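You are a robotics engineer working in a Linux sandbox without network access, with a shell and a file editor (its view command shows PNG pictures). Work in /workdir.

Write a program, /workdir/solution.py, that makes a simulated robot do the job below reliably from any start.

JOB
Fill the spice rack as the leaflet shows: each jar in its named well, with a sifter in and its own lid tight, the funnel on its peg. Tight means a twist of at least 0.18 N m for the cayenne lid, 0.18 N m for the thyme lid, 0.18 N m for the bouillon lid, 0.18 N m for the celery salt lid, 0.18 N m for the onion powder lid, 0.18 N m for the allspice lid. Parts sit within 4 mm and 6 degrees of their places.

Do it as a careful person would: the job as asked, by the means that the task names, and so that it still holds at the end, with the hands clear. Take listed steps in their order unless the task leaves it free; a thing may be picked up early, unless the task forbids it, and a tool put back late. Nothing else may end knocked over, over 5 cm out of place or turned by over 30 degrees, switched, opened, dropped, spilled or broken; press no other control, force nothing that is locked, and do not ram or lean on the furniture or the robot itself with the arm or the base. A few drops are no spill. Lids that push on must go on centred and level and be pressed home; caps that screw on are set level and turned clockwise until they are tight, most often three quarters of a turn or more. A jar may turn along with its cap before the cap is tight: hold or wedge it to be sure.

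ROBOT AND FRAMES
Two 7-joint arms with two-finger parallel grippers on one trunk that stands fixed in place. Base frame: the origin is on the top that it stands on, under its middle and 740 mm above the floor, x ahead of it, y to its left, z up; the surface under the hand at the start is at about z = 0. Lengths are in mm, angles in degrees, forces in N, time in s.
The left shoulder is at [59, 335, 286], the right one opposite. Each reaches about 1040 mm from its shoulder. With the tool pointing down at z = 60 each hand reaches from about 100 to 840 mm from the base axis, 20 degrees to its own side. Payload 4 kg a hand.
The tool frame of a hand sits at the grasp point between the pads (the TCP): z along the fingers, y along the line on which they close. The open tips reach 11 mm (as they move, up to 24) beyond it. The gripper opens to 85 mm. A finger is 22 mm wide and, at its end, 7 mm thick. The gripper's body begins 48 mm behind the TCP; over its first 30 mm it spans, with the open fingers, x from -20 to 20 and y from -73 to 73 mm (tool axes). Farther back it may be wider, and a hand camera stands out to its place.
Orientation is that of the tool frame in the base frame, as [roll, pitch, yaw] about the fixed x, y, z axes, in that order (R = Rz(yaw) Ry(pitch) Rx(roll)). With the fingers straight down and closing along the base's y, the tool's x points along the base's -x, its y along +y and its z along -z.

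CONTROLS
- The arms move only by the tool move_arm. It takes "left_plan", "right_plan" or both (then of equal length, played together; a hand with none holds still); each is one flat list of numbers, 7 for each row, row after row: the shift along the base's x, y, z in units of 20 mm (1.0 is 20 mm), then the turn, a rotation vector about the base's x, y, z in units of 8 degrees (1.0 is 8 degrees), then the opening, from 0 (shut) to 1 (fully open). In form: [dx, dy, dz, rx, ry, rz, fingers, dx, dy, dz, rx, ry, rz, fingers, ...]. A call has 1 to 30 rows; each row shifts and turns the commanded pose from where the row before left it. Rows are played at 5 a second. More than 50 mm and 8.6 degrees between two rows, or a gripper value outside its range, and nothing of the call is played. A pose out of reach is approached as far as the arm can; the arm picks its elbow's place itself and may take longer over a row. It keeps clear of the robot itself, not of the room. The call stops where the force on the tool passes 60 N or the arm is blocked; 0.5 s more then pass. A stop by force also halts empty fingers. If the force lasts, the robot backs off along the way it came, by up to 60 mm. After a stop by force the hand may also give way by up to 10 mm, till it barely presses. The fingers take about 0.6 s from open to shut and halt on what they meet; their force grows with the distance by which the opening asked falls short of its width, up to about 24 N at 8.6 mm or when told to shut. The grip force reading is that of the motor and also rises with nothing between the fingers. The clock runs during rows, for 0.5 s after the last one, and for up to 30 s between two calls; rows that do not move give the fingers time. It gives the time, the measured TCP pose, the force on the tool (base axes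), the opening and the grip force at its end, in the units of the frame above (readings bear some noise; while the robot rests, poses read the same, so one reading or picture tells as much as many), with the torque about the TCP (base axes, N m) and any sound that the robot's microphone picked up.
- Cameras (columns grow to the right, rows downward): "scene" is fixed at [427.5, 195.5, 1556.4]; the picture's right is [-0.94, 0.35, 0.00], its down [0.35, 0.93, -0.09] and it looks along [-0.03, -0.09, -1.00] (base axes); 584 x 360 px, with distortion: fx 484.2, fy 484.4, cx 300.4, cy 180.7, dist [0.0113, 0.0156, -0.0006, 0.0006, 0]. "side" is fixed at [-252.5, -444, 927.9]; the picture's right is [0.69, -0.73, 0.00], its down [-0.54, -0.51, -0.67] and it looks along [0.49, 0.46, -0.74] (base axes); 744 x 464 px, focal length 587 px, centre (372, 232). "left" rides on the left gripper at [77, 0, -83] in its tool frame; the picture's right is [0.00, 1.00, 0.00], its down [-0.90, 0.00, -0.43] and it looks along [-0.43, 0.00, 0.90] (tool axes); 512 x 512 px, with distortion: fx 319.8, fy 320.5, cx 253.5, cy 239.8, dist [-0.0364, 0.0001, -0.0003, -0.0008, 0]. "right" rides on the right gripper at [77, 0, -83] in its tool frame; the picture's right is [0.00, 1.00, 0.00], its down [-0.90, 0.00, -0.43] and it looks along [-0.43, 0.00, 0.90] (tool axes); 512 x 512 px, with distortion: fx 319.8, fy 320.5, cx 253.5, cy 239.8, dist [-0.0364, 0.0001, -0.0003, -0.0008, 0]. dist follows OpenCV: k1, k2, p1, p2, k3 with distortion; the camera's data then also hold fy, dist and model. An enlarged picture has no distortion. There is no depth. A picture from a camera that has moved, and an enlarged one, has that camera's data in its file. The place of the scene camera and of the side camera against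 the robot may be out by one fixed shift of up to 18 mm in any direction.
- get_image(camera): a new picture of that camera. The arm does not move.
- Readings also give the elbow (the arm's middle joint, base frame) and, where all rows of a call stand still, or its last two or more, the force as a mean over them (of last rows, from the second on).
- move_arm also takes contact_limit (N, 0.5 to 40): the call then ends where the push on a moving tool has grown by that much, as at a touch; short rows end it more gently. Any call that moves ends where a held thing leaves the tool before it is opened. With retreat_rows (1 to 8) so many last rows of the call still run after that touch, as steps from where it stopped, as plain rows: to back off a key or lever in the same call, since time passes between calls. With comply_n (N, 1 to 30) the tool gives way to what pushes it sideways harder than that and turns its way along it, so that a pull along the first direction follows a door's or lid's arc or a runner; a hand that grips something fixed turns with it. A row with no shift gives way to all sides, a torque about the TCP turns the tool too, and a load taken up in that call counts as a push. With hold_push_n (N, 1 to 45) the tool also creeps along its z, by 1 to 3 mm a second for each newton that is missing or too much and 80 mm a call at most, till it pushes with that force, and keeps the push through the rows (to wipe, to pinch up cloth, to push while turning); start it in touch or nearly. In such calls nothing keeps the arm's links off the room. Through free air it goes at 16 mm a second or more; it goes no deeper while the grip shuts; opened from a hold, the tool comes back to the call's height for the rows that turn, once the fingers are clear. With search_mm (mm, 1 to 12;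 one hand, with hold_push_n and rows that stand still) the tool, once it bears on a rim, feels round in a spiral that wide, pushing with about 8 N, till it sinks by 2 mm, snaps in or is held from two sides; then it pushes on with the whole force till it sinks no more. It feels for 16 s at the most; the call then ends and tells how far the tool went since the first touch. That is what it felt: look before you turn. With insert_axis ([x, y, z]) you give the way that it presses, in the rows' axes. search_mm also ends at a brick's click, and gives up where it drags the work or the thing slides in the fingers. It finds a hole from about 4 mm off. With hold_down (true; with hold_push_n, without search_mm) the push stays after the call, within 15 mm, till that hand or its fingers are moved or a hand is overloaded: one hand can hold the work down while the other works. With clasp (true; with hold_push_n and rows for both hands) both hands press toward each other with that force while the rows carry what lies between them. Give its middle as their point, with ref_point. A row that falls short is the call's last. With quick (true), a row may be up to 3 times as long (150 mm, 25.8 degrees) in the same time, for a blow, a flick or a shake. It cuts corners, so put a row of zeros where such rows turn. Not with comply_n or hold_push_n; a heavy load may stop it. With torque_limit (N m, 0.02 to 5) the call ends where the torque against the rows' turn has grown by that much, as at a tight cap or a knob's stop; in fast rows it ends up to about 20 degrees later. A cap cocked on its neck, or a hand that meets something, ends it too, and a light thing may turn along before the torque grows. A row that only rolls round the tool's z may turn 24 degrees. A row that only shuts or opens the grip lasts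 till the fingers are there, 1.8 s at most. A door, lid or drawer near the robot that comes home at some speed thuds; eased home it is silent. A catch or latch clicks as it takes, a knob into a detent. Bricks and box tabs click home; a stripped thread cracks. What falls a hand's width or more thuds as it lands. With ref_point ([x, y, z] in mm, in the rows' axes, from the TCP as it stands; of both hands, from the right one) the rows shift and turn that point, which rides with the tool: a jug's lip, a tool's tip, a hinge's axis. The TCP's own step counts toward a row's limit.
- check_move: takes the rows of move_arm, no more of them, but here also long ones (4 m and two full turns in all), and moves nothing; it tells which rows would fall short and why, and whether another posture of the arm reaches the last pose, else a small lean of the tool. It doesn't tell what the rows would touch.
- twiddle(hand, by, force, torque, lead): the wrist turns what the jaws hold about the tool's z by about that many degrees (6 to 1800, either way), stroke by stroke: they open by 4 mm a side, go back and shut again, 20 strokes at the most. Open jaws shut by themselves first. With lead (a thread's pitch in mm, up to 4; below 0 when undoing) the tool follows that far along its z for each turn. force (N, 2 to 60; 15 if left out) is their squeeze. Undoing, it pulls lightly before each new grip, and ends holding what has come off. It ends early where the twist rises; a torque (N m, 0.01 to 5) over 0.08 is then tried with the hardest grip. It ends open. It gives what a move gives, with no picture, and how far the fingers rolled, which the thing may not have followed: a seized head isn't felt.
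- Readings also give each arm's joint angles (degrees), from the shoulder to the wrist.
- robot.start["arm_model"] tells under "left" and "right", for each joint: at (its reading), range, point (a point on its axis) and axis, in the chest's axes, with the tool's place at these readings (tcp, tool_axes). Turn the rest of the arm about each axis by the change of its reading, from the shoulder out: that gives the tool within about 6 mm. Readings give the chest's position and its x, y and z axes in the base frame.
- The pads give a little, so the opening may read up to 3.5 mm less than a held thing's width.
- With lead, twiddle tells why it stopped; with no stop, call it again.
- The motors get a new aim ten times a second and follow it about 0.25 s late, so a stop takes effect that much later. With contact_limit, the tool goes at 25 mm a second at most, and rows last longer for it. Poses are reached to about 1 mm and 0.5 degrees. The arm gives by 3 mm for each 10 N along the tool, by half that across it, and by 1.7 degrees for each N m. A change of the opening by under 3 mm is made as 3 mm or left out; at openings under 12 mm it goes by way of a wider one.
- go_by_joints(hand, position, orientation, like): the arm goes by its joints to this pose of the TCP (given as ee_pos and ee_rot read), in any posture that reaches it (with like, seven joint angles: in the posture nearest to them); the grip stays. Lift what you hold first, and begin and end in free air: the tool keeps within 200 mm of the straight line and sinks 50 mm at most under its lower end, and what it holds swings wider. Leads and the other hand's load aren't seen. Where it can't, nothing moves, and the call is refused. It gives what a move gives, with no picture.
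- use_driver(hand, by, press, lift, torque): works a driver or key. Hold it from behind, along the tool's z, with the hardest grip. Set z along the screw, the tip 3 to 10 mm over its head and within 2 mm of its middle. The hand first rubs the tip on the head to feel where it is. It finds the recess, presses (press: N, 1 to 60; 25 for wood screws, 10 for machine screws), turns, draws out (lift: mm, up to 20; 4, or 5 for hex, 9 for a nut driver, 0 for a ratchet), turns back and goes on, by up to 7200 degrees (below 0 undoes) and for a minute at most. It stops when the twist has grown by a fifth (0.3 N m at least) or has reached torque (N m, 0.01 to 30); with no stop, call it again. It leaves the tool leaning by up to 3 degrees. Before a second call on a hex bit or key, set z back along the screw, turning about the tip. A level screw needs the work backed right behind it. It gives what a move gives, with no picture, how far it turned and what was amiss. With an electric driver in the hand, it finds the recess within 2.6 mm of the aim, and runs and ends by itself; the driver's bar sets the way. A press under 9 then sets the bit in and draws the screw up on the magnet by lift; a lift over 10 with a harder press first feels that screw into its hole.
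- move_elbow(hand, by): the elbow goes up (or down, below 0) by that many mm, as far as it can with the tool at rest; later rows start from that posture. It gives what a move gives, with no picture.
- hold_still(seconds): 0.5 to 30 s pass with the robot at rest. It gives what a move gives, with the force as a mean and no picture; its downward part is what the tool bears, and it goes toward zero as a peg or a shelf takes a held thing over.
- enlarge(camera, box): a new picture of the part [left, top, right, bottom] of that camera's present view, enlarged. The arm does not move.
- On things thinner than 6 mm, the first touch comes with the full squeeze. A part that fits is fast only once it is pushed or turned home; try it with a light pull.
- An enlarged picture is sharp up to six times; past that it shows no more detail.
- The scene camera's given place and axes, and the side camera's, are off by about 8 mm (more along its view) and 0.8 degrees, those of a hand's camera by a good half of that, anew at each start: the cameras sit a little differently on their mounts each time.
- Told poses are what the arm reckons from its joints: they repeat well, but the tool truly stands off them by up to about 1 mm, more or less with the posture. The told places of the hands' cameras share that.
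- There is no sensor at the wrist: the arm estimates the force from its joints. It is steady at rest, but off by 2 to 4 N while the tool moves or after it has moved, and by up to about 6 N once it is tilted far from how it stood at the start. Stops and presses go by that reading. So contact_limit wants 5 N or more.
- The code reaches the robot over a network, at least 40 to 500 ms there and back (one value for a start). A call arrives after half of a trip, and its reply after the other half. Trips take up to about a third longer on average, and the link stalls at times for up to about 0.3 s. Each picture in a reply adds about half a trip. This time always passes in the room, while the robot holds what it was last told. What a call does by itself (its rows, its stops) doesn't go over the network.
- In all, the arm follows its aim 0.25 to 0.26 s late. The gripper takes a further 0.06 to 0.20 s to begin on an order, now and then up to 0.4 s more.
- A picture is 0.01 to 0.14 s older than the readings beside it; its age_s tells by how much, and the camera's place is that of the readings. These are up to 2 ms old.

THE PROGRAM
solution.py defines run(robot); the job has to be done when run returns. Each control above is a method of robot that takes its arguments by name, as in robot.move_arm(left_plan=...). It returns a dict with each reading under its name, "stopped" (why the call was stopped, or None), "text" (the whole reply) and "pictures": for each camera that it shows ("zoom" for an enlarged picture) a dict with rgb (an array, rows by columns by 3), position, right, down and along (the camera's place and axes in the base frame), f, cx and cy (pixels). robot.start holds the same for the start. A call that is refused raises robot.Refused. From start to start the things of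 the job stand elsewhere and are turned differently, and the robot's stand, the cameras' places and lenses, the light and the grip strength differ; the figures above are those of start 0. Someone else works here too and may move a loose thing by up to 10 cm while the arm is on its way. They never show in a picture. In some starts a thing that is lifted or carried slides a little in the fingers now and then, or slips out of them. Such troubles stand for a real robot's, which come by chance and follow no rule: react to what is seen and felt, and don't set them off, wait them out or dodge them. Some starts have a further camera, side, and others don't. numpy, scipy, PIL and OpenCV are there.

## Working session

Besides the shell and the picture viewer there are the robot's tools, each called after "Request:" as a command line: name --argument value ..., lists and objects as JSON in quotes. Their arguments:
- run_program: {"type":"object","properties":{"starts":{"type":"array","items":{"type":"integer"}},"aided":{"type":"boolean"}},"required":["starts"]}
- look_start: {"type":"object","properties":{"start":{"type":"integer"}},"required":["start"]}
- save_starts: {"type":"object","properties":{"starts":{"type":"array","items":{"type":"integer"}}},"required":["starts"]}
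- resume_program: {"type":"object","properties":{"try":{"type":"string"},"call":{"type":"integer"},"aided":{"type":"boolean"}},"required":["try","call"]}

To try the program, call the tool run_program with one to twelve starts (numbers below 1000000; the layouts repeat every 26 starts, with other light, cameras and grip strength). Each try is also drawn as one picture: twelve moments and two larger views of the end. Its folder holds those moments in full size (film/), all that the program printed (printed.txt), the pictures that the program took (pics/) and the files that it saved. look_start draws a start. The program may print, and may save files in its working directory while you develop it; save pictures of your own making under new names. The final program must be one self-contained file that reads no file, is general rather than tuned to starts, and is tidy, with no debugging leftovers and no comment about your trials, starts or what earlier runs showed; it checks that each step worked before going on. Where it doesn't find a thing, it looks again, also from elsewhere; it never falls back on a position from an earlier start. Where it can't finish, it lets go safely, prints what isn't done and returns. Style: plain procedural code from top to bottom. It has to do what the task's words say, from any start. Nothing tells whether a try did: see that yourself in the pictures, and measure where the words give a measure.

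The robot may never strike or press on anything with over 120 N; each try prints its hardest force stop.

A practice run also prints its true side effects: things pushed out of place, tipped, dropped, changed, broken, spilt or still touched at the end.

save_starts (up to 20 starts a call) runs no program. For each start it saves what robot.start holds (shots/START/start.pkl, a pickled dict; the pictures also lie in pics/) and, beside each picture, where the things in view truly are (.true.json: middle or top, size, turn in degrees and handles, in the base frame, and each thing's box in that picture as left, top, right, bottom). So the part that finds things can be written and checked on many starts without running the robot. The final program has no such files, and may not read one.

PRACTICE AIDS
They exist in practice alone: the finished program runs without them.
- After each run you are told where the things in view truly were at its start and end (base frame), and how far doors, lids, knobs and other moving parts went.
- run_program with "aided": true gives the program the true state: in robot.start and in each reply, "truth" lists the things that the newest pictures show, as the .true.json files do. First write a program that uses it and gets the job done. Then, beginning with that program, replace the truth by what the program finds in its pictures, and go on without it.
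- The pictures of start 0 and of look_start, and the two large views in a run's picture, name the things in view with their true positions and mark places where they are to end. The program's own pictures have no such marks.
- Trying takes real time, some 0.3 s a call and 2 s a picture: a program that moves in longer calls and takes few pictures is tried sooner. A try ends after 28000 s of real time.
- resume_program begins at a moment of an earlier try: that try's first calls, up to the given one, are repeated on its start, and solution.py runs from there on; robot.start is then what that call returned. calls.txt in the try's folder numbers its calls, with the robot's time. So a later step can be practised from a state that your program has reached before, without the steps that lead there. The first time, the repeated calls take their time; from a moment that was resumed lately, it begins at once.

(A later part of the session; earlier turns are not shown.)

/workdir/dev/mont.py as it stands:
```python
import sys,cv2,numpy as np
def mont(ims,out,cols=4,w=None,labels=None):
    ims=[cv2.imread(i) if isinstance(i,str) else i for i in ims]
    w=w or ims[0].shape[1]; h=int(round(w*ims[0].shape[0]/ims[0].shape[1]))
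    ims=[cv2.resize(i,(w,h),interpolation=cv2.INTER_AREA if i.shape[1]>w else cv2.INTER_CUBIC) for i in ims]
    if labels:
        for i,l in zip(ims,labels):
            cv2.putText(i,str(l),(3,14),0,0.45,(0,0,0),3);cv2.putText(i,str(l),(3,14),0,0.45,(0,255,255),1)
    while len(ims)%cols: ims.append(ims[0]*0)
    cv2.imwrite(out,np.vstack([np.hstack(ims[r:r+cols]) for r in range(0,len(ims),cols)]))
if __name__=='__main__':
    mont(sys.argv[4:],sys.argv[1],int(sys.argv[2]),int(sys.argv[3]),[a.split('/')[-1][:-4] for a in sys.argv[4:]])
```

```bash
cd /workdir; cat dev/rec.py dev/drop2.py dev/ed.py dev/t7.py dev/t10.py dev/build.py; cat dev/mock.py | head -120
```

```text
import pickle, time, traceback
np.set_printoptions(precision=1, suppress=True, linewidth=200)
REC=[]; LOG=open('log.txt','w')
def note(*a):
    s=f"{world['readings']['t']:7.1f} "+' '.join(f'{x:.2f}' if isinstance(x,(float,np.floating)) else str(x) for x in a)
    LOG.write(s+'\n'); LOG.flush()
    if a[0] in ('slipped','grasp failed','STOP','FAILED','lose'): print(s[:150])
_snapshot=snapshot
def snapshot(hand):
    v=_snapshot(hand)
    REC.append(dict(hand=hand,tool=tool(hand),opening=float(reading(hand,'grip_width')),t=world['readings']['t'],joints=reading(hand,'joint angles'),tag=traceback.extract_stack()[-2].name,
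                    things=[dict(t) for t in world['things']],rack=world.get('rack')))
    note('pic',len(REC)-1,hand,REC[-1]['tag'])
    return v
def dump():
    pickle.dump(dict(rec=REC,**{k:world.get(k) for k in ('wood','mount','rack','leaflet','things')}),open('rec.pkl','wb'))
_call=call
def call(control,**k):
    r=_call(control,**k); s=r.get('stopped')
    if s and 'changed by as much' not in s and control!='twiddle': note('STOP',control,[stance_of(h) for h in HANDS if h+'_plan' in k or k.get('hand')==h],s[:200])
    if control=='go_by_joints': note('elbow',k['hand'],reading(k['hand'],'joint angles'))
    for l in r.get('text','').splitlines():
        if 'sound' in l or 'heard' in l or 'microphone' in l: note('sound',l)
    return r
_travel=travel
def travel(hand,goal):
    ok=_travel(hand,goal)
    if not ok: note('NO TRAVEL',hand,np.array(goal),'at',stance_of(hand),reading(hand,'joint angles'))
    return ok
_lose=look_again
def look_again(hand,thing):
    note('lose',thing['kind'],thing['spice'],thing['pose'][:2]); _lose(hand,thing)
_fit_part=fit_part
def fit_part(kind,spice):
    ok=_fit_part(kind,spice); note('done' if ok else 'FAILED',kind,spice); dump(); return ok
_get=get_bearings
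def get_bearings():
    ok=_get(); note('bearings',world['rack'],world['leaflet'],len(world['things']),world['mount']); dump()
    for t in world['things']: note('   ',t['kind'],t['spice'],t['pose'][[0,1,5]])
    return ok
_run=run
def run(robot):
    try: _run(robot)
    except Exception: print(traceback.format_exc()[-900:]); dump()
    print('t',world['readings']['t'])

RNG=np.random.default_rng(); DROPS=[0]
_put_in=put_in; ARMED=[False]; DROPPED=set()
def put_in(hand,thing,spice):
    key=(thing['kind'],spice)
    ARMED[0]=key not in DROPPED and RNG.random()<{'jar':.2,'sifter':.35,'lid':.35,'funnel':.6}[thing['kind']]
    DROPPED.add(key)
    return _put_in(hand,thing,spice)
_play=play
def play(hand,stances,**o):
    if not(ARMED[0] and held(hand) and len(stances)>3): return _play(hand,stances,**o)
    ARMED[0]=False; th=held(hand)
    rows=rows_through(hand,map(tool_at,stances),0); n=int(np.clip(RNG.uniform(.25,1.1)*len(rows),3,len(rows)))
    rows=rows[:n]; rows[-2:,6]=(GRIPS[th['kind']][2]+14)/85
    for f in range(0,n,30): call('move_arm',**{hand+'_plan':rows[f:f+30].ravel().tolist()})
    call('hold_still',seconds=1); set_fingers(hand,0)
    note('DROP',th['kind'],th['spice'],stance_of(hand)); return 'dropped'
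_sn=snapshot; LAST=[None]
def snapshot(hand):
    v=_sn(hand); T=[(t['name'],np.round(t['centre']).tolist(),t.get('tilt')) for t in world['readings'].get('truth',[])]
    REC[-1]['truth']=world['readings'].get('truth'); return v
def sub(f,a,b,n=1):
    f='/workdir/src/'+{'M':'1_model.py','V':'2_vision.py','O':'3_motion.py','L':'4_look.py','T':'5_task.py'}[f] if len(f)==1 else f
    s=open(f).read(); assert s.count(a)>=1,(f,a); assert n==0 or s.count(a)==1,('many',f,a); open(f,'w').write(s.replace(a,b))
def redef(f,name,text):
    """replace a top-level function"""
    import re
    f='/workdir/src/'+{'M':'1_model.py','V':'2_vision.py','O':'3_motion.py','L':'4_look.py','T':'5_task.py'}[f]
    s=open(f).read(); m=re.search(r'^def '+name+r'\(.*?(?=\n\n\n|\n*\Z)',s,re.S|re.M); assert m,name
    open(f,'w').write(s[:m.start()]+text.strip('\n')+s[m.end():] if text else s[:m.start()]+s[m.end():].lstrip('\n'))
from t4 import *
def V(run,i):
    R=RUNS[run]=RUNS.get(run) or load_run(S,run); return R['view'](i)
def tint(v,c,r):
    P=np.array(c)+grid(*[np.linspace(-r,r,5)]*2,[0]); l=np.log(sample(v['rgb'],project(v,P))+12)
    B=np.array(c)+grid(*[np.linspace(-60,60,30)]*2,[0]); b=np.log(sample(v['rgb'],project(v,B))+12).mean(1)
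    return np.array([np.median(l[:,0]-l[:,1]-.17),np.median(l[:,1]-l[:,2]-.33),np.median(l.mean(1))-np.percentile(b,60)])
if __name__=='__main__':
  a,b='023_start11','023_start16'
  for run,ids,c,r in ((a,range(24,30),(176,-125,18),5),(b,range(24,30),(187,-73,18),5),(a,range(43,49),(321,-545,23),8),(a,range(49,55),(323,-546,11),14),(b,range(37,43),(456,-152,23),8),(b,range(43,49),(216,-104,11),14),(a,range(82,86),(154,13,18),6),(b,range(69,73),(320,-193,18),6)):
    print(run,c,*[tint(V(run,i),c,r) for i in ids])
from t7 import *
import time
S.note=lambda *a: print('     ',*[f'{x:.2f}' if isinstance(x,float) else x for x in a])
def ff(run,ids,kind,spice,drop=None):
    V(run,ids[0]); R=RUNS[run]; r=R['rec'][ids[0]]
    world.update(things=[dict(t) for t in r['things'] if not(drop is not None and t['kind']==kind and t['spice']==spice and np.hypot(*(t['pose'][:2]-drop))<60)],rack=r['rack'],leaflet=R['leaflet'],misses=[])
    n=len(world['things']); t=time.time(); find_fallen([V(run,i) for i in ids],{'kind':kind,'spice':spice})
    print(run,ids,kind,'->',[ (middle_of(kind,t['pose']),t['pose'][4:]) for t in world['things'][n:]],f'{time.time()-t:.1f}s')
if __name__=='__main__':
  a,b,c,d='023_start11','023_start16','023_start10','023_start27'
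  ff(a,range(24,27),'sifter',None,(176,-125)); ff(b,range(24,27),'sifter',None,(187,-73))
  ff(a,range(43,46),'lid','cayenne',(321,-545)); ff(b,range(37,40),'lid','thyme',(456,-152)); ff(b,range(43,46),'lid','thyme',(216,-104))
  ff(a,range(76,79),'jar','cayenne',(486,-368)); ff(c,range(55,58),'jar','thyme');ff(c,range(55,60),'jar','thyme')
  ff(a,range(82,85),'funnel',None,(146,-22)); ff(b,range(69,72),'funnel',None,(312,-178)); ff(d,range(50,53),'funnel',None,(234,19))
  ff('020_start0',range(59,62),'sifter',None); ff('020_start0',range(90,93),'sifter',None); ff('020_start0',range(90,95),'sifter',None)
  ff('022_start0',range(65,68),'lid','allspice'); ff('022_start28',range(63,66),'sifter',None);ff('022_start28',range(63,68),'sifter',None)
import sys; sys.path.insert(0,'/workdir/dev')
from lib import build
if len(sys.argv)>1:
    parts=[int(c) for c in sys.argv[2]] if len(sys.argv)>2 else None
    s=build(parts)+'\n\n'+open(sys.argv[1]).read()
else: s=build()
compile(s,'solution.py','exec'); open('/workdir/solution.py','w').write(s); print(len(s.splitlines()),'lines')
"""kinematic stand-in for the robot, to shake out the planning code"""
import numpy as np, pickle, copy
from scipy.spatial.transform import Rotation as Rot
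def wrap(a): return (a+180)%360-180
class Mock:
    class Refused(Exception): pass
    def __init__(s,n):
        s.start=pickle.load(open(f'/workdir/shots/{n}/start.pkl','rb')); s.r={k:v for k,v in s.start.items() if k!='pictures'}; s.calls=0; s.log=[]
    def _arm(s,h):
        p=np.array(s.r[h+'_ee_pos']);R=Rot.from_euler('xyz',s.r[h+'_ee_rot'],degrees=True).as_matrix()
        S=np.array([60,332 if h=='left' else -332,286.]);w=p-310*R[:,2]-S;d=np.linalg.norm(w)
        a=np.arctan2(w[2],np.hypot(*w[:2]))+np.arccos(np.clip((421**2+d*d-314**2)/(2*421*d),-1,1));th=np.arctan2(w[1],w[0])
        s.r[h+'_elbow']=(S+421*np.array([np.cos(a)*np.cos(th),np.cos(a)*np.sin(th),np.sin(a)])).tolist()
        rel=np.degrees(np.arctan2(R[1,1],R[0,1]))+90-np.degrees(th);sg=-1 if h=='left' else 1
        j=list(s.r[h+'_joint angles']);j[6]+=wrap(sg*rel-j[6]);j[2]=0;s.r[h+'_joint angles']=j
        if abs(j[6])>178 or not 240<d<735: print('MOCK limit',h,round(j[6]),round(d),p.round())
    def move_arm(s,left_plan=None,right_plan=None,**k):
        s.calls+=1
        for h,pl in(('left',left_plan),('right',right_plan)):
            if pl is None: continue
            rows=np.array(pl).reshape(-1,7);assert 1<=len(rows)<=30
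            for r in rows:
                assert np.linalg.norm(r[:3])<=2.5 and np.linalg.norm(r[3:6])*8<=(8.6 if np.hypot(*r[3:5])>1e-3 else 24) and 0<=r[6]<=1,r
                s.r[h+'_ee_pos']=(np.array(s.r[h+'_ee_pos'])+20*r[:3]).tolist()
                s.r[h+'_ee_rot']=(Rot.from_rotvec(8*r[3:6],degrees=True)*Rot.from_euler('xyz',s.r[h+'_ee_rot'],degrees=True)).as_euler('xyz',degrees=True).tolist()
                s.r[h+'_grip_width']=85*r[6];s._arm(h)
        s.r['t']=round(s.r['t']+len(rows)*.2+.7,1);return dict(s.r,pictures={})
    def __getattr__(s,n):
        def f(**k):
            s.calls+=1;return dict(s.r,pictures={k.get('camera'):s.start['pictures'].get(k.get('camera'))})
        return f
if __name__=='__main__':
    import runpy,sys,time;t=time.time();m=Mock(int(sys.argv[1]));runpy.run_path('/workdir/solution.py')['run'](m);print(m.calls,'calls',time.time()-t)
```

```bash
cd /workdir/dev; cat t20.py; cat t4.py | head -30; cat runs.py; cat pv.py; cat lg.sh; ls ../runs | tail -50
```

```text
# held-thing measurement with slides, on all recorded aim pictures
from t7 import *
import re,collections
out=collections.defaultdict(list)
for d in sorted(glob.glob('/workdir/runs/02[145]_start*')):
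    run=d.split('/')[-1]
    if not os.path.exists(d+'/rec.pkl'): continue
    R=load_run(S,run); last=None
    for i,r in enumerate(R['rec']):
        th=[t for t in r['things'] if t['hand']==r['hand']]
        if not th or th[0]['seat']: last=None; continue
        t=th[0]; key=(t['kind'],t['spice']); first=key!=last; last=key
        if not first or abs(t['grip'][1])>8: continue
        v=R['view'](i); pos,ax=r['tool']; az=bearing(ax[:,1])+90; ln=np.degrees(np.arctan2(ax[2,0],-ax[2,2]))
        p=np.array([*pos+ax@t['grip'][0],0,wrap(t['grip'][1]-ln),az]); kind=t['kind']
        res=[]
        for s in (0,4,8,12,16,20) if kind=='jar' else (0,3,6,9):
            q,f=measure(v,kind,t['spice'],p-[0,0,s,0,0,0],(2,4,3,0,3,0) if len(sys.argv)>1 else (4,4,1,0,3,0),3); g=grip_on(r['tool'],q); res.append((f-.004*s,f,s,*(g[0]-t['grip'][0]),g[1]-t['grip'][1]))
        b=np.array(max(res)); out[kind].append(b)
        if b[2]>0 or abs(b[5])>2.5 or b[1]<.8: print(run,i,round(r['t']),kind,b[1:],'| s=0:',np.array(res[0][1:]))
for k,a in out.items():
    a=np.array(a); a=a[a[:,2]==0]; print(k,len(a),'mean',a[:,[1,3,4,5,6]].mean(0),'sd',a[:,[1,3,4,5,6]].std(0))
from runs import *
from mont import mont
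S=module([1,2,3,4,5]);np.set_printoptions(precision=2,suppress=True,linewidth=200)
from sol_mod import *
ims=[]
def show(v,shape,pose,label,crop=True,size=500):
    c=project(v,posed(shape[:,0],pose));m=(c.max(0)+c.min(0))/2;k=max(np.ptp(c,axis=0).max()*.62,50)
    if not crop: m=np.array([256,256.]);k=256
    sc=size/(2*k)
    M=np.array([[sc,0,size/2-sc*m[0]],[0,sc,size/2-sc*m[1]]])
    im=cv2.warpAffine(np.clip(v['rgb']*(0.55+0.45*v['open'][...,None]),0,255).astype(np.uint8)[:,:,::-1].copy(),M,(size,size),flags=cv2.INTER_CUBIC)
    e=find_edges(v,shape,pose,1.5); ok=(e[2]>.04)&(abs(edge_misses(v,shape,pose,e))<1.2)
    for p,o in zip((c-m)*sc+size/2,ok): cv2.circle(im,tuple(int(round(x*8)) for x in p),12,(255,255,0) if o else (255,0,255),-1,cv2.LINE_AA,3)
    cv2.putText(im,label,(3,14),0,.5,(255,0,0),1);ims.append(im)
RUNS={}
def at(run,t):
    R=RUNS[run]=RUNS.get(run) or load_run(S,run); i=int(np.argmin([abs(r['t']-t) for r in R['rec']])); r=R['rec'][i]
    world.update(things=[dict(t) for t in r['things']],rack=r['rack'],leaflet=R['leaflet'],readings={r['hand']+'_ee_pos':r['tool'][0],r['hand']+'_ee_rot':Rotation.from_matrix(r['tool'][1]).as_euler('xyz',degrees=True),r['hand']+'_grip_width':r['opening']})
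    th=held(r['hand'])
    if th: th['pose']=held_pose(th)
    return R['view'](i),th,r
def shape_of(v,kind,pose,spice=None):
    c=camera_from(v,pose)
    return {'jar':lambda:jar_outline(c,ANY),'lid':lambda:lid_outline(c,SPICES[spice or 'thyme'][0]),'sifter':lambda:np.vstack([holes_outline(),sifter_outline(c)]),'funnel':funnel_outline}[kind]()
def done(cols=3,w=500): mont(ims,'/workdir/v/a.png',cols,w)
from lib import *
import os
def load_run(S,name,mounted=True):
    d=f'/workdir/runs/{name}'; R=pickle.load(open(d+'/rec.pkl','rb'))
    files=[f for f in sorted(glob.glob(d+'/pics/*.png'),key=lambda f:int(os.path.basename(f).split('_')[0])) if not os.path.basename(f).startswith('000') and f.endswith(('left.png','right.png'))]
    assert len(files)>=len(R['rec']),(len(files),len(R['rec']))
    for r,f in zip(R['rec'],files): r['file']=f
    R['view']=lambda i:S.make_view(load(R['rec'][i]['file']),R['wood'][R['rec'][i]['hand']],R['mount'][R['rec'][i]['hand']]*mounted,R['rec'][i]['tool'],R['rec'][i]['opening'])
    return R
# pv.py run cols width i j k ... : montage of recorded pictures (i or run:i, optional @x,y,z,half for a crop round a point)
from runs import *
from mont import mont
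S=module([1,2,3]); from sol_mod import *
runs={}; ims=[]; labels=[]
for a in sys.argv[4:]:
    a,_,crop=a.partition('@'); name=sys.argv[1]
    if ':' in a: name,a=a.split(':')
    R=runs.setdefault(name,None) or load_run(S,name); runs[name]=R; r=R['rec'][int(a)]
    im=cv2.imread(r['file'])
    if crop:
        c=[float(x) for x in crop.split(',')]; v=R['view'](int(a)); m=project(v,c[:3]); k=c[3]*v['focal'][0]/np.linalg.norm(v['place']-c[:3]); sc=256/k
        im=cv2.warpAffine(im,np.array([[sc,0,256-sc*m[0]],[0,sc,256-sc*m[1]]]),(512,512),flags=cv2.INTER_CUBIC)
    ims.append(im); labels.append(f"{name[-2:]}:{a} {r['tag'][:0]} {r['t']:.0f}")
mont(ims,'/workdir/v/a.png',int(sys.argv[2]),int(sys.argv[3]),labels)
#!/bin/bash
grep -v "elbow" /workdir/runs/$1/log.txt | awk -v a=$2 -v b=$3 '$1>=a && $1<=b' | sed 's/ snapshot//' | awk '/ pic /{printf "[%s%s] ", $3, substr($4,1,1); next} {gsub(/  +/," "); print}' | cut -c1-${4:-220}
018_start0
018_start1
018_start20
018_start25
018_start4
018_start6
019_start20
020_start0
020_start2
020_start25
021_start10
021_start11
021_start12
021_start13
021_start14
021_start15
021_start16
021_start3
021_start5
021_start7
021_start8
021_start9
022_start0
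022_start12
022_start26
022_start27
022_start28
022_start29
022_start30
022_start31
023_start10
023_start11
023_start16
023_start27
024_start0
024_start1
024_start20
024_start28
024_start3
024_start4
024_start5
024_start6
025_start13
025_start15
025_start18
025_start20
025_start22
025_start28
025_start4
025_start9
```

```bash
cd /workdir/dev; ./lg.sh 025_start15 100 330 200 | head -40; python3 pv.py 025_start15 3 420 24 25 26 48 49 50
```

```text
[16r] [17r] [18r] [19r] [20r] [21r]  118.6 bearings [418.7 64.2 266.5] [530.1 69.6 269. ] 19 {'left': array([-1.3, 5. , -3.1, -0.2, -0.2, -0.1]), 'right': array([-3.3, 3.1, 4.7, -0. , -0.2, 0. ])}
 118.6 jar cayenne [417. 258.1 27. ]
 118.6 jar bouillon [301.8 348.8 27. ]
 118.6 jar celery salt [159.3 258.5 9. ]
 118.6 jar onion powder [234.3 499.9 45. ]
 118.6 jar thyme [435.3 422.1 72. ]
 118.6 sifter None [ 446.2 -128.1 0. ]
 118.6 sifter None [242.3 143.2 0. ]
 118.6 sifter None [218.6 64.3 0. ]
 118.6 lid cayenne [ 360.3 -144.9 0. ]
 118.6 lid allspice [271.8 -96.9 0. ]
 118.6 lid onion powder [ 472.2 -214.9 0. ]
 118.6 sifter None [153.1 69.1 0. ]
 118.6 funnel None [ 93.2 -164.1 0. ]
 118.6 lid bouillon [133.8 -41.8 0. ]
 118.6 sifter None [ 237.1 -181.1 0. ]
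 118.6 lid thyme [ 252.2 -304. 0. ]
 118.6 sifter None [ 401.3 -327.3 0. ]
 118.6 jar allspice [226.7 226.3 81. ]
 118.6 lid celery salt [ 318.8 -417.4 0. ]
 118.6 take jar bouillon left [301.8 348.8 72.1 27. 0. ] [301.8 348.8 0. 0. 0. 27. ]
[22l]  159.7 locate jar bouillon [301.1 348.5 0. 0. 0. 27.4] [-0.7 -0.3 0.4] 0.98
[23l]  164.0 locate jar bouillon [301.6 348.5 0. 0. 0. 27. ] [ 0.5 -0. -0.4] 0.97
 176.7 DROP jar bouillon [427.5 51.7 183.6 -3.8 -0.2]
 176.7 NO TRAVEL left [463.6 23.4 188.6 356.5 0.1] at [427.5 51.7 183.6 -3.8 -0.2] [ 21.1 29.9 -23.9 93.5 13.6 59.6 -45.4]
 176.7 slipped jar [427.5 51.7 183.6 -3.8 -0.2] 0.0
 176.7 lose jar bouillon [427.9 51.8]
[24l] [25l] [26l]  190.1 candidate jar [388.8 132.1 30. ] [386.8 140.1 52. ] [ 90. 105.] 3 0.88
 190.1 candidate jar [434.6 29.1 62. ] [440.6 27.1 103. ] [ 0. 54.] 3 0.60
 190.1 FAILED jar bouillon
 190.1 take jar thyme left [435.3 422.1 72.1 342. 0. ] [435.3 422.1 0. 0. 0. 72. ]
[27l]  197.0 locate jar thyme [434.9 422. 0. 0. 0. 69.6] [-0.4 -0.1 -2.4] 0.96
[28l]  201.8 locate jar thyme [435. 422.1 0. 0. 0. 69.7] [0.1 0.2 0.1] 0.93
[29l]  211.2 held jar [ 0. 0.1 -1. ] 0.03 0.98
 211.2 seat jar thyme [ 0.3 0.1 -0.1 0. 0. 0. ] 0.76
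 217.7 insert jar [0. 0.] touch 0.90 gap 0.90 [ 0.2 0.2 0.9 -359.9 -0.1] [-1.2 -0.9 6.9]
[30l]  220.4 check jar thyme [0.5 0. 0.6 0. 0. 0.1] 0.98
 220.4 done jar thyme
 220.4 take jar cayenne left [417. 258.1 72.1 297. 0. ] [417. 258.1 0. 0. 0. 27. ]
[31l]  223.0 locate jar cayenne [416. 259.3 0. 0. 0. 30.2] [-1. 1.2 3.2] 1.03
```

View /workdir/v/a.png

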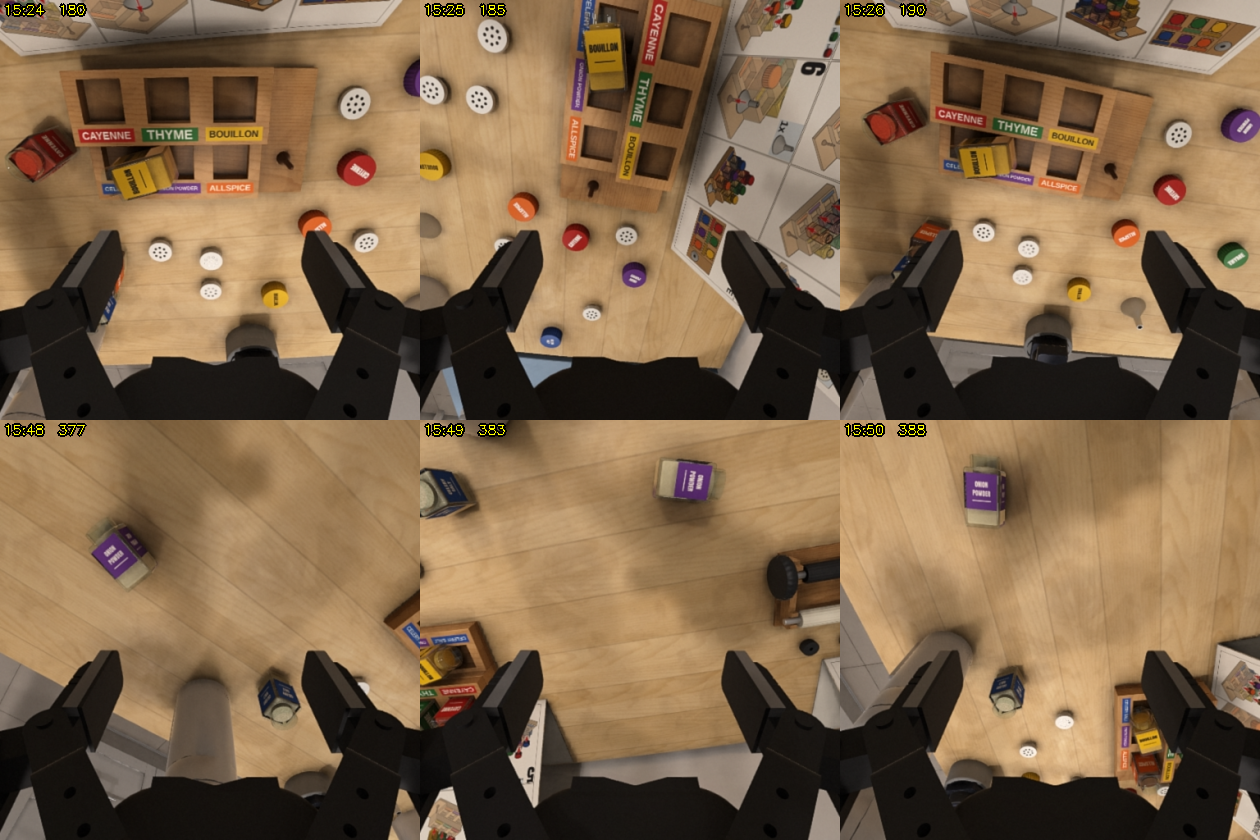

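```bash
cd /workdir/dev; ./lg.sh 025_start15 355 392 200; python3 pv.py 025_start15 3 420 48@230,560,22,70 49@230,560,22,70 50@230,560,22,70; ./lg.sh 025_start15 0 2000 200 | grep -n "candidate jar\|FAILED\|DROP" | head -40
```

```text
[46l]  360.5 locate jar onion powder [233.8 499.2 0. 0. 0. 42.7] [-0.4 -0.7 -2.3] 0.92
[47l]  364.6 locate jar onion powder [233.9 499.5 0. 0. 0. 42.8] [0.1 0.3 0.1] 0.89
 372.3 sound heard: thud
 375.4 DROP jar onion powder [273.3 480.7 239.4 37.6 0.1]
 375.4 NO TRAVEL left [390.7 97.7 157.6 356.9 -0.2] at [273.3 480.7 239.4 37.6 0.1] [-40.6 -1.4 -4.7 121.4 -0.3 59.9 -1.6]
 375.4 slipped jar [273.3 480.7 239.4 37.6 0.1] 0.0
 375.4 lose jar onion powder [273.9 480.8]
[48l] [49l] [50l]  387.7 candidate jar [195.5 562.8 0. ] [203.5 566.8 22. ] [90. 75.] 3 0.89
 387.7 candidate jar [349.2 142. 30. ] [341.2 136. 71. ] [0. 9.] 2 0.52
 387.7 FAILED jar onion powder
 387.7 take jar celery salt left [161. 247.5 69.2 279. -30. ] [159.3 258.5 0. 0. 0. 9. ]
24: 176.7 DROP jar bouillon [427.5 51.7 183.6 -3.8 -0.2]
28:[24l] [25l] [26l]  190.1 candidate jar [388.8 132.1 30. ] [386.8 140.1 52. ] [ 90. 105.] 3 0.88
29: 190.1 candidate jar [434.6 29.1 62. ] [440.6 27.1 103. ] [ 0. 54.] 3 0.60
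30: 190.1 FAILED jar bouillon
50: 280.9 DROP jar allspice [263.2 24.3 132.3 -7.8 -0.2]
54:[37r] [38r] [39r]  290.9 candidate jar [247.7 40.5 0. ] [247.7 52.5 22. ] [90. 87.] 3 0.94
55: 290.9 candidate jar [346.6 18.4 30. ] [372.6 -3.6 52. ] [90. 75.] 3 0.53
72: 375.4 DROP jar onion powder [273.3 480.7 239.4 37.6 0.1]
76:[48l] [49l] [50l]  387.7 candidate jar [195.5 562.8 0. ] [203.5 566.8 22. ] [90. 75.] 3 0.89
77: 387.7 candidate jar [349.2 142. 30. ] [341.2 136. 71. ] [0. 9.] 2 0.52
78: 387.7 FAILED jar onion powder
378:[122r] [123r] [124r]  1300.3 candidate jar [147.7 182.7 0. ] [145.7 180.7 22. ] [ 90. 213.] 3 0.97
379: 1300.3 candidate jar [352.8 194.8 30. ] [368.8 180.8 71. ] [ 0. 78.] 3 0.37
380: 1300.3 FAILED jar celery salt
400: 1396.5 DROP sifter None [386.8 28.1 175.8 -3.7 0.2]
416: 1451.0 DROP lid allspice [355.5 -18.2 154. 15.9 -0.2]
```

```bash
cd /workdir/runs; for d in 02[0-5]_start*; do [ -f $d/log.txt ] && awk -v d=$d '/ take /{tk=$0; dr=0} / locate /{lt=$1} /DROP/{dr=1} /slipped/ && !dr {print d, "dt", $1-lt, $0; print "      ", substr(tk,1,110)}' $d/log.txt | sed 's/  */ /g'; done; grep -h "leaves\|left the\|slipped out\|out of the" 02*/log.txt | cut -c1-250 | head
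```

```text
020_start0 dt 8.1 368.3 slipped sifter [186. 149.4 178.7 -48.5 0.2] 0.0
 351.4 take sifter bouillon left [ 309.8 -155.5 32.1 300. 0. ]
020_start0 dt 8.7 647.4 slipped sifter [429.9 80.2 176.7 -9.7 -0.7] 6.1
 633.1 take sifter onion powder left [316.1 447.2 32.1 30.1 0. ]
021_start12 dt 6.8 1038.3 slipped lid [ 280.4 -379.2 51.6 -75.1 14.9] 35.6
 1021.8 take lid thyme left [ 281.9 -378.9 31.8 285. 15. ]
022_start0 dt 7.5 473.6 slipped lid [ 448.8 -106.4 182.5 -44.7 -0.1] 0.0
 
022_start28 dt 8.1 185.6 slipped lid [ 308.3 -315.2 81.8 -0. 0.6] 0.0
 
023_start10 dt 7.9 394.6 slipped jar [309.3 144.1 219.7 -65.3 -24.5] 0.0
 370.2 take jar 90 left [267.9 142.1 69.2 297. -30. ]
024_start28 dt 9.1 598.3 slipped sifter [352.8 34.9 168.9 18.7 0.1] 0.0
 566.8 take sifter allspice right [216.1 231.7 32.1 75. 0. ] [216.1 231.7 0. 0. 0. 0. ]
024_start5 dt 7.4 1052.7 slipped funnel [ 177.7 -150.3 127.4 58.4 0.3] 0.0
 1035.2 take funnel None right [134.4 -39.2 60.5 120. 0. ] [134.4 -39.2 0. 0. 0. 0. ]
025_start15 dt 7.7 1289.0 slipped jar [206.8 238.7 221.9 57.3 0.2] 0.0
 1275.3 take jar celery salt right [213.1 242.7 72.1 59.8 0. ] [213.1 242.7 0. 0. 0. 59.8]
025_start20 dt 9 556.0 slipped sifter [387.9 32.2 207.8 -40.1 -0.3] 0.0
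 538.9 take sifter thyme left [671.4 371.3 32.1 0. 0. ] [671.4 371.3 0. 0. 0. 0. ]
025_start22 dt 7.1 797.5 slipped sifter [ 167.8 -180.8 112.5 -44.3 0.3] 0.0
 782.9 take sifter celery salt left [ 175.8 -213.3 32.1 315. 0. ] [ 175.8 -213.3 0. 0. 0. 
025_start9 dt 6.6 624.6 slipped sifter [264.8 434.9 107.2 62.4 0.2] 0.0
 606.3 take sifter cayenne left [269.2 508.7 32.1 90. 0. ] [269.2 508.7 0. 0. 0. 0. ]
  368.3 STOP move_arm [array([186. , 149.4, 178.7, -48.5,   0.2])] stopped in row 11 (left hand): the held thing left the tool; the commanded pose is now the measured one
  647.4 STOP move_arm [array([429.9,  80.2, 176.7,  -9.7,  -0.7])] stopped in row 12 (left hand): the held thing left the tool; the commanded pose is now the measured one
  473.6 STOP move_arm [array([ 448.8, -106.4,  182.5,  -44.7,   -0.1])] stopped in row 5 (left hand): the held thing left the tool; the commanded pose is now the measured one
  185.6 STOP move_arm [array([ 308.3, -315.2,   81.8,   -0. ,    0.6])] stopped in row 5 (right hand): the held thing left the tool; the commanded pose is now the measured one
  527.4 STOP move_arm [array([376.4, 129.3, 220.5,   5.1,   0. ])] stopped in row 5 (left hand): the held thing left the tool; the commanded pose is now the measured one
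  394.6 STOP move_arm [array([309.3, 144.1, 219.7, -65.3, -24.5])] stopped in row 6 (left hand): the held thing left the tool; the commanded pose is now the measured one
  598.3 STOP move_arm [array([352.8,  34.9, 168.9,  18.7,   0.1])] stopped in row 10 (right hand): the held thing left the tool; the commanded pose is now the measured one
 1052.7 STOP move_arm [array([ 177.7, -150.3,  127.4,   58.4,    0.3])] stopped in row 9 (right hand): the held thing left the tool; the commanded pose is now the measured one
 1289.0 STOP move_arm [array([206.8, 238.7, 221.9,  57.3,   0.2])] stopped in row 4 (right hand): the held thing left the tool; the commanded pose is now the measured one
  556.0 STOP move_arm [array([387.9,  32.2, 207.8, -40.1,  -0.3])] stopped in row 12 (left hand): the held thing left the tool; the commanded pose is now the measured one
```

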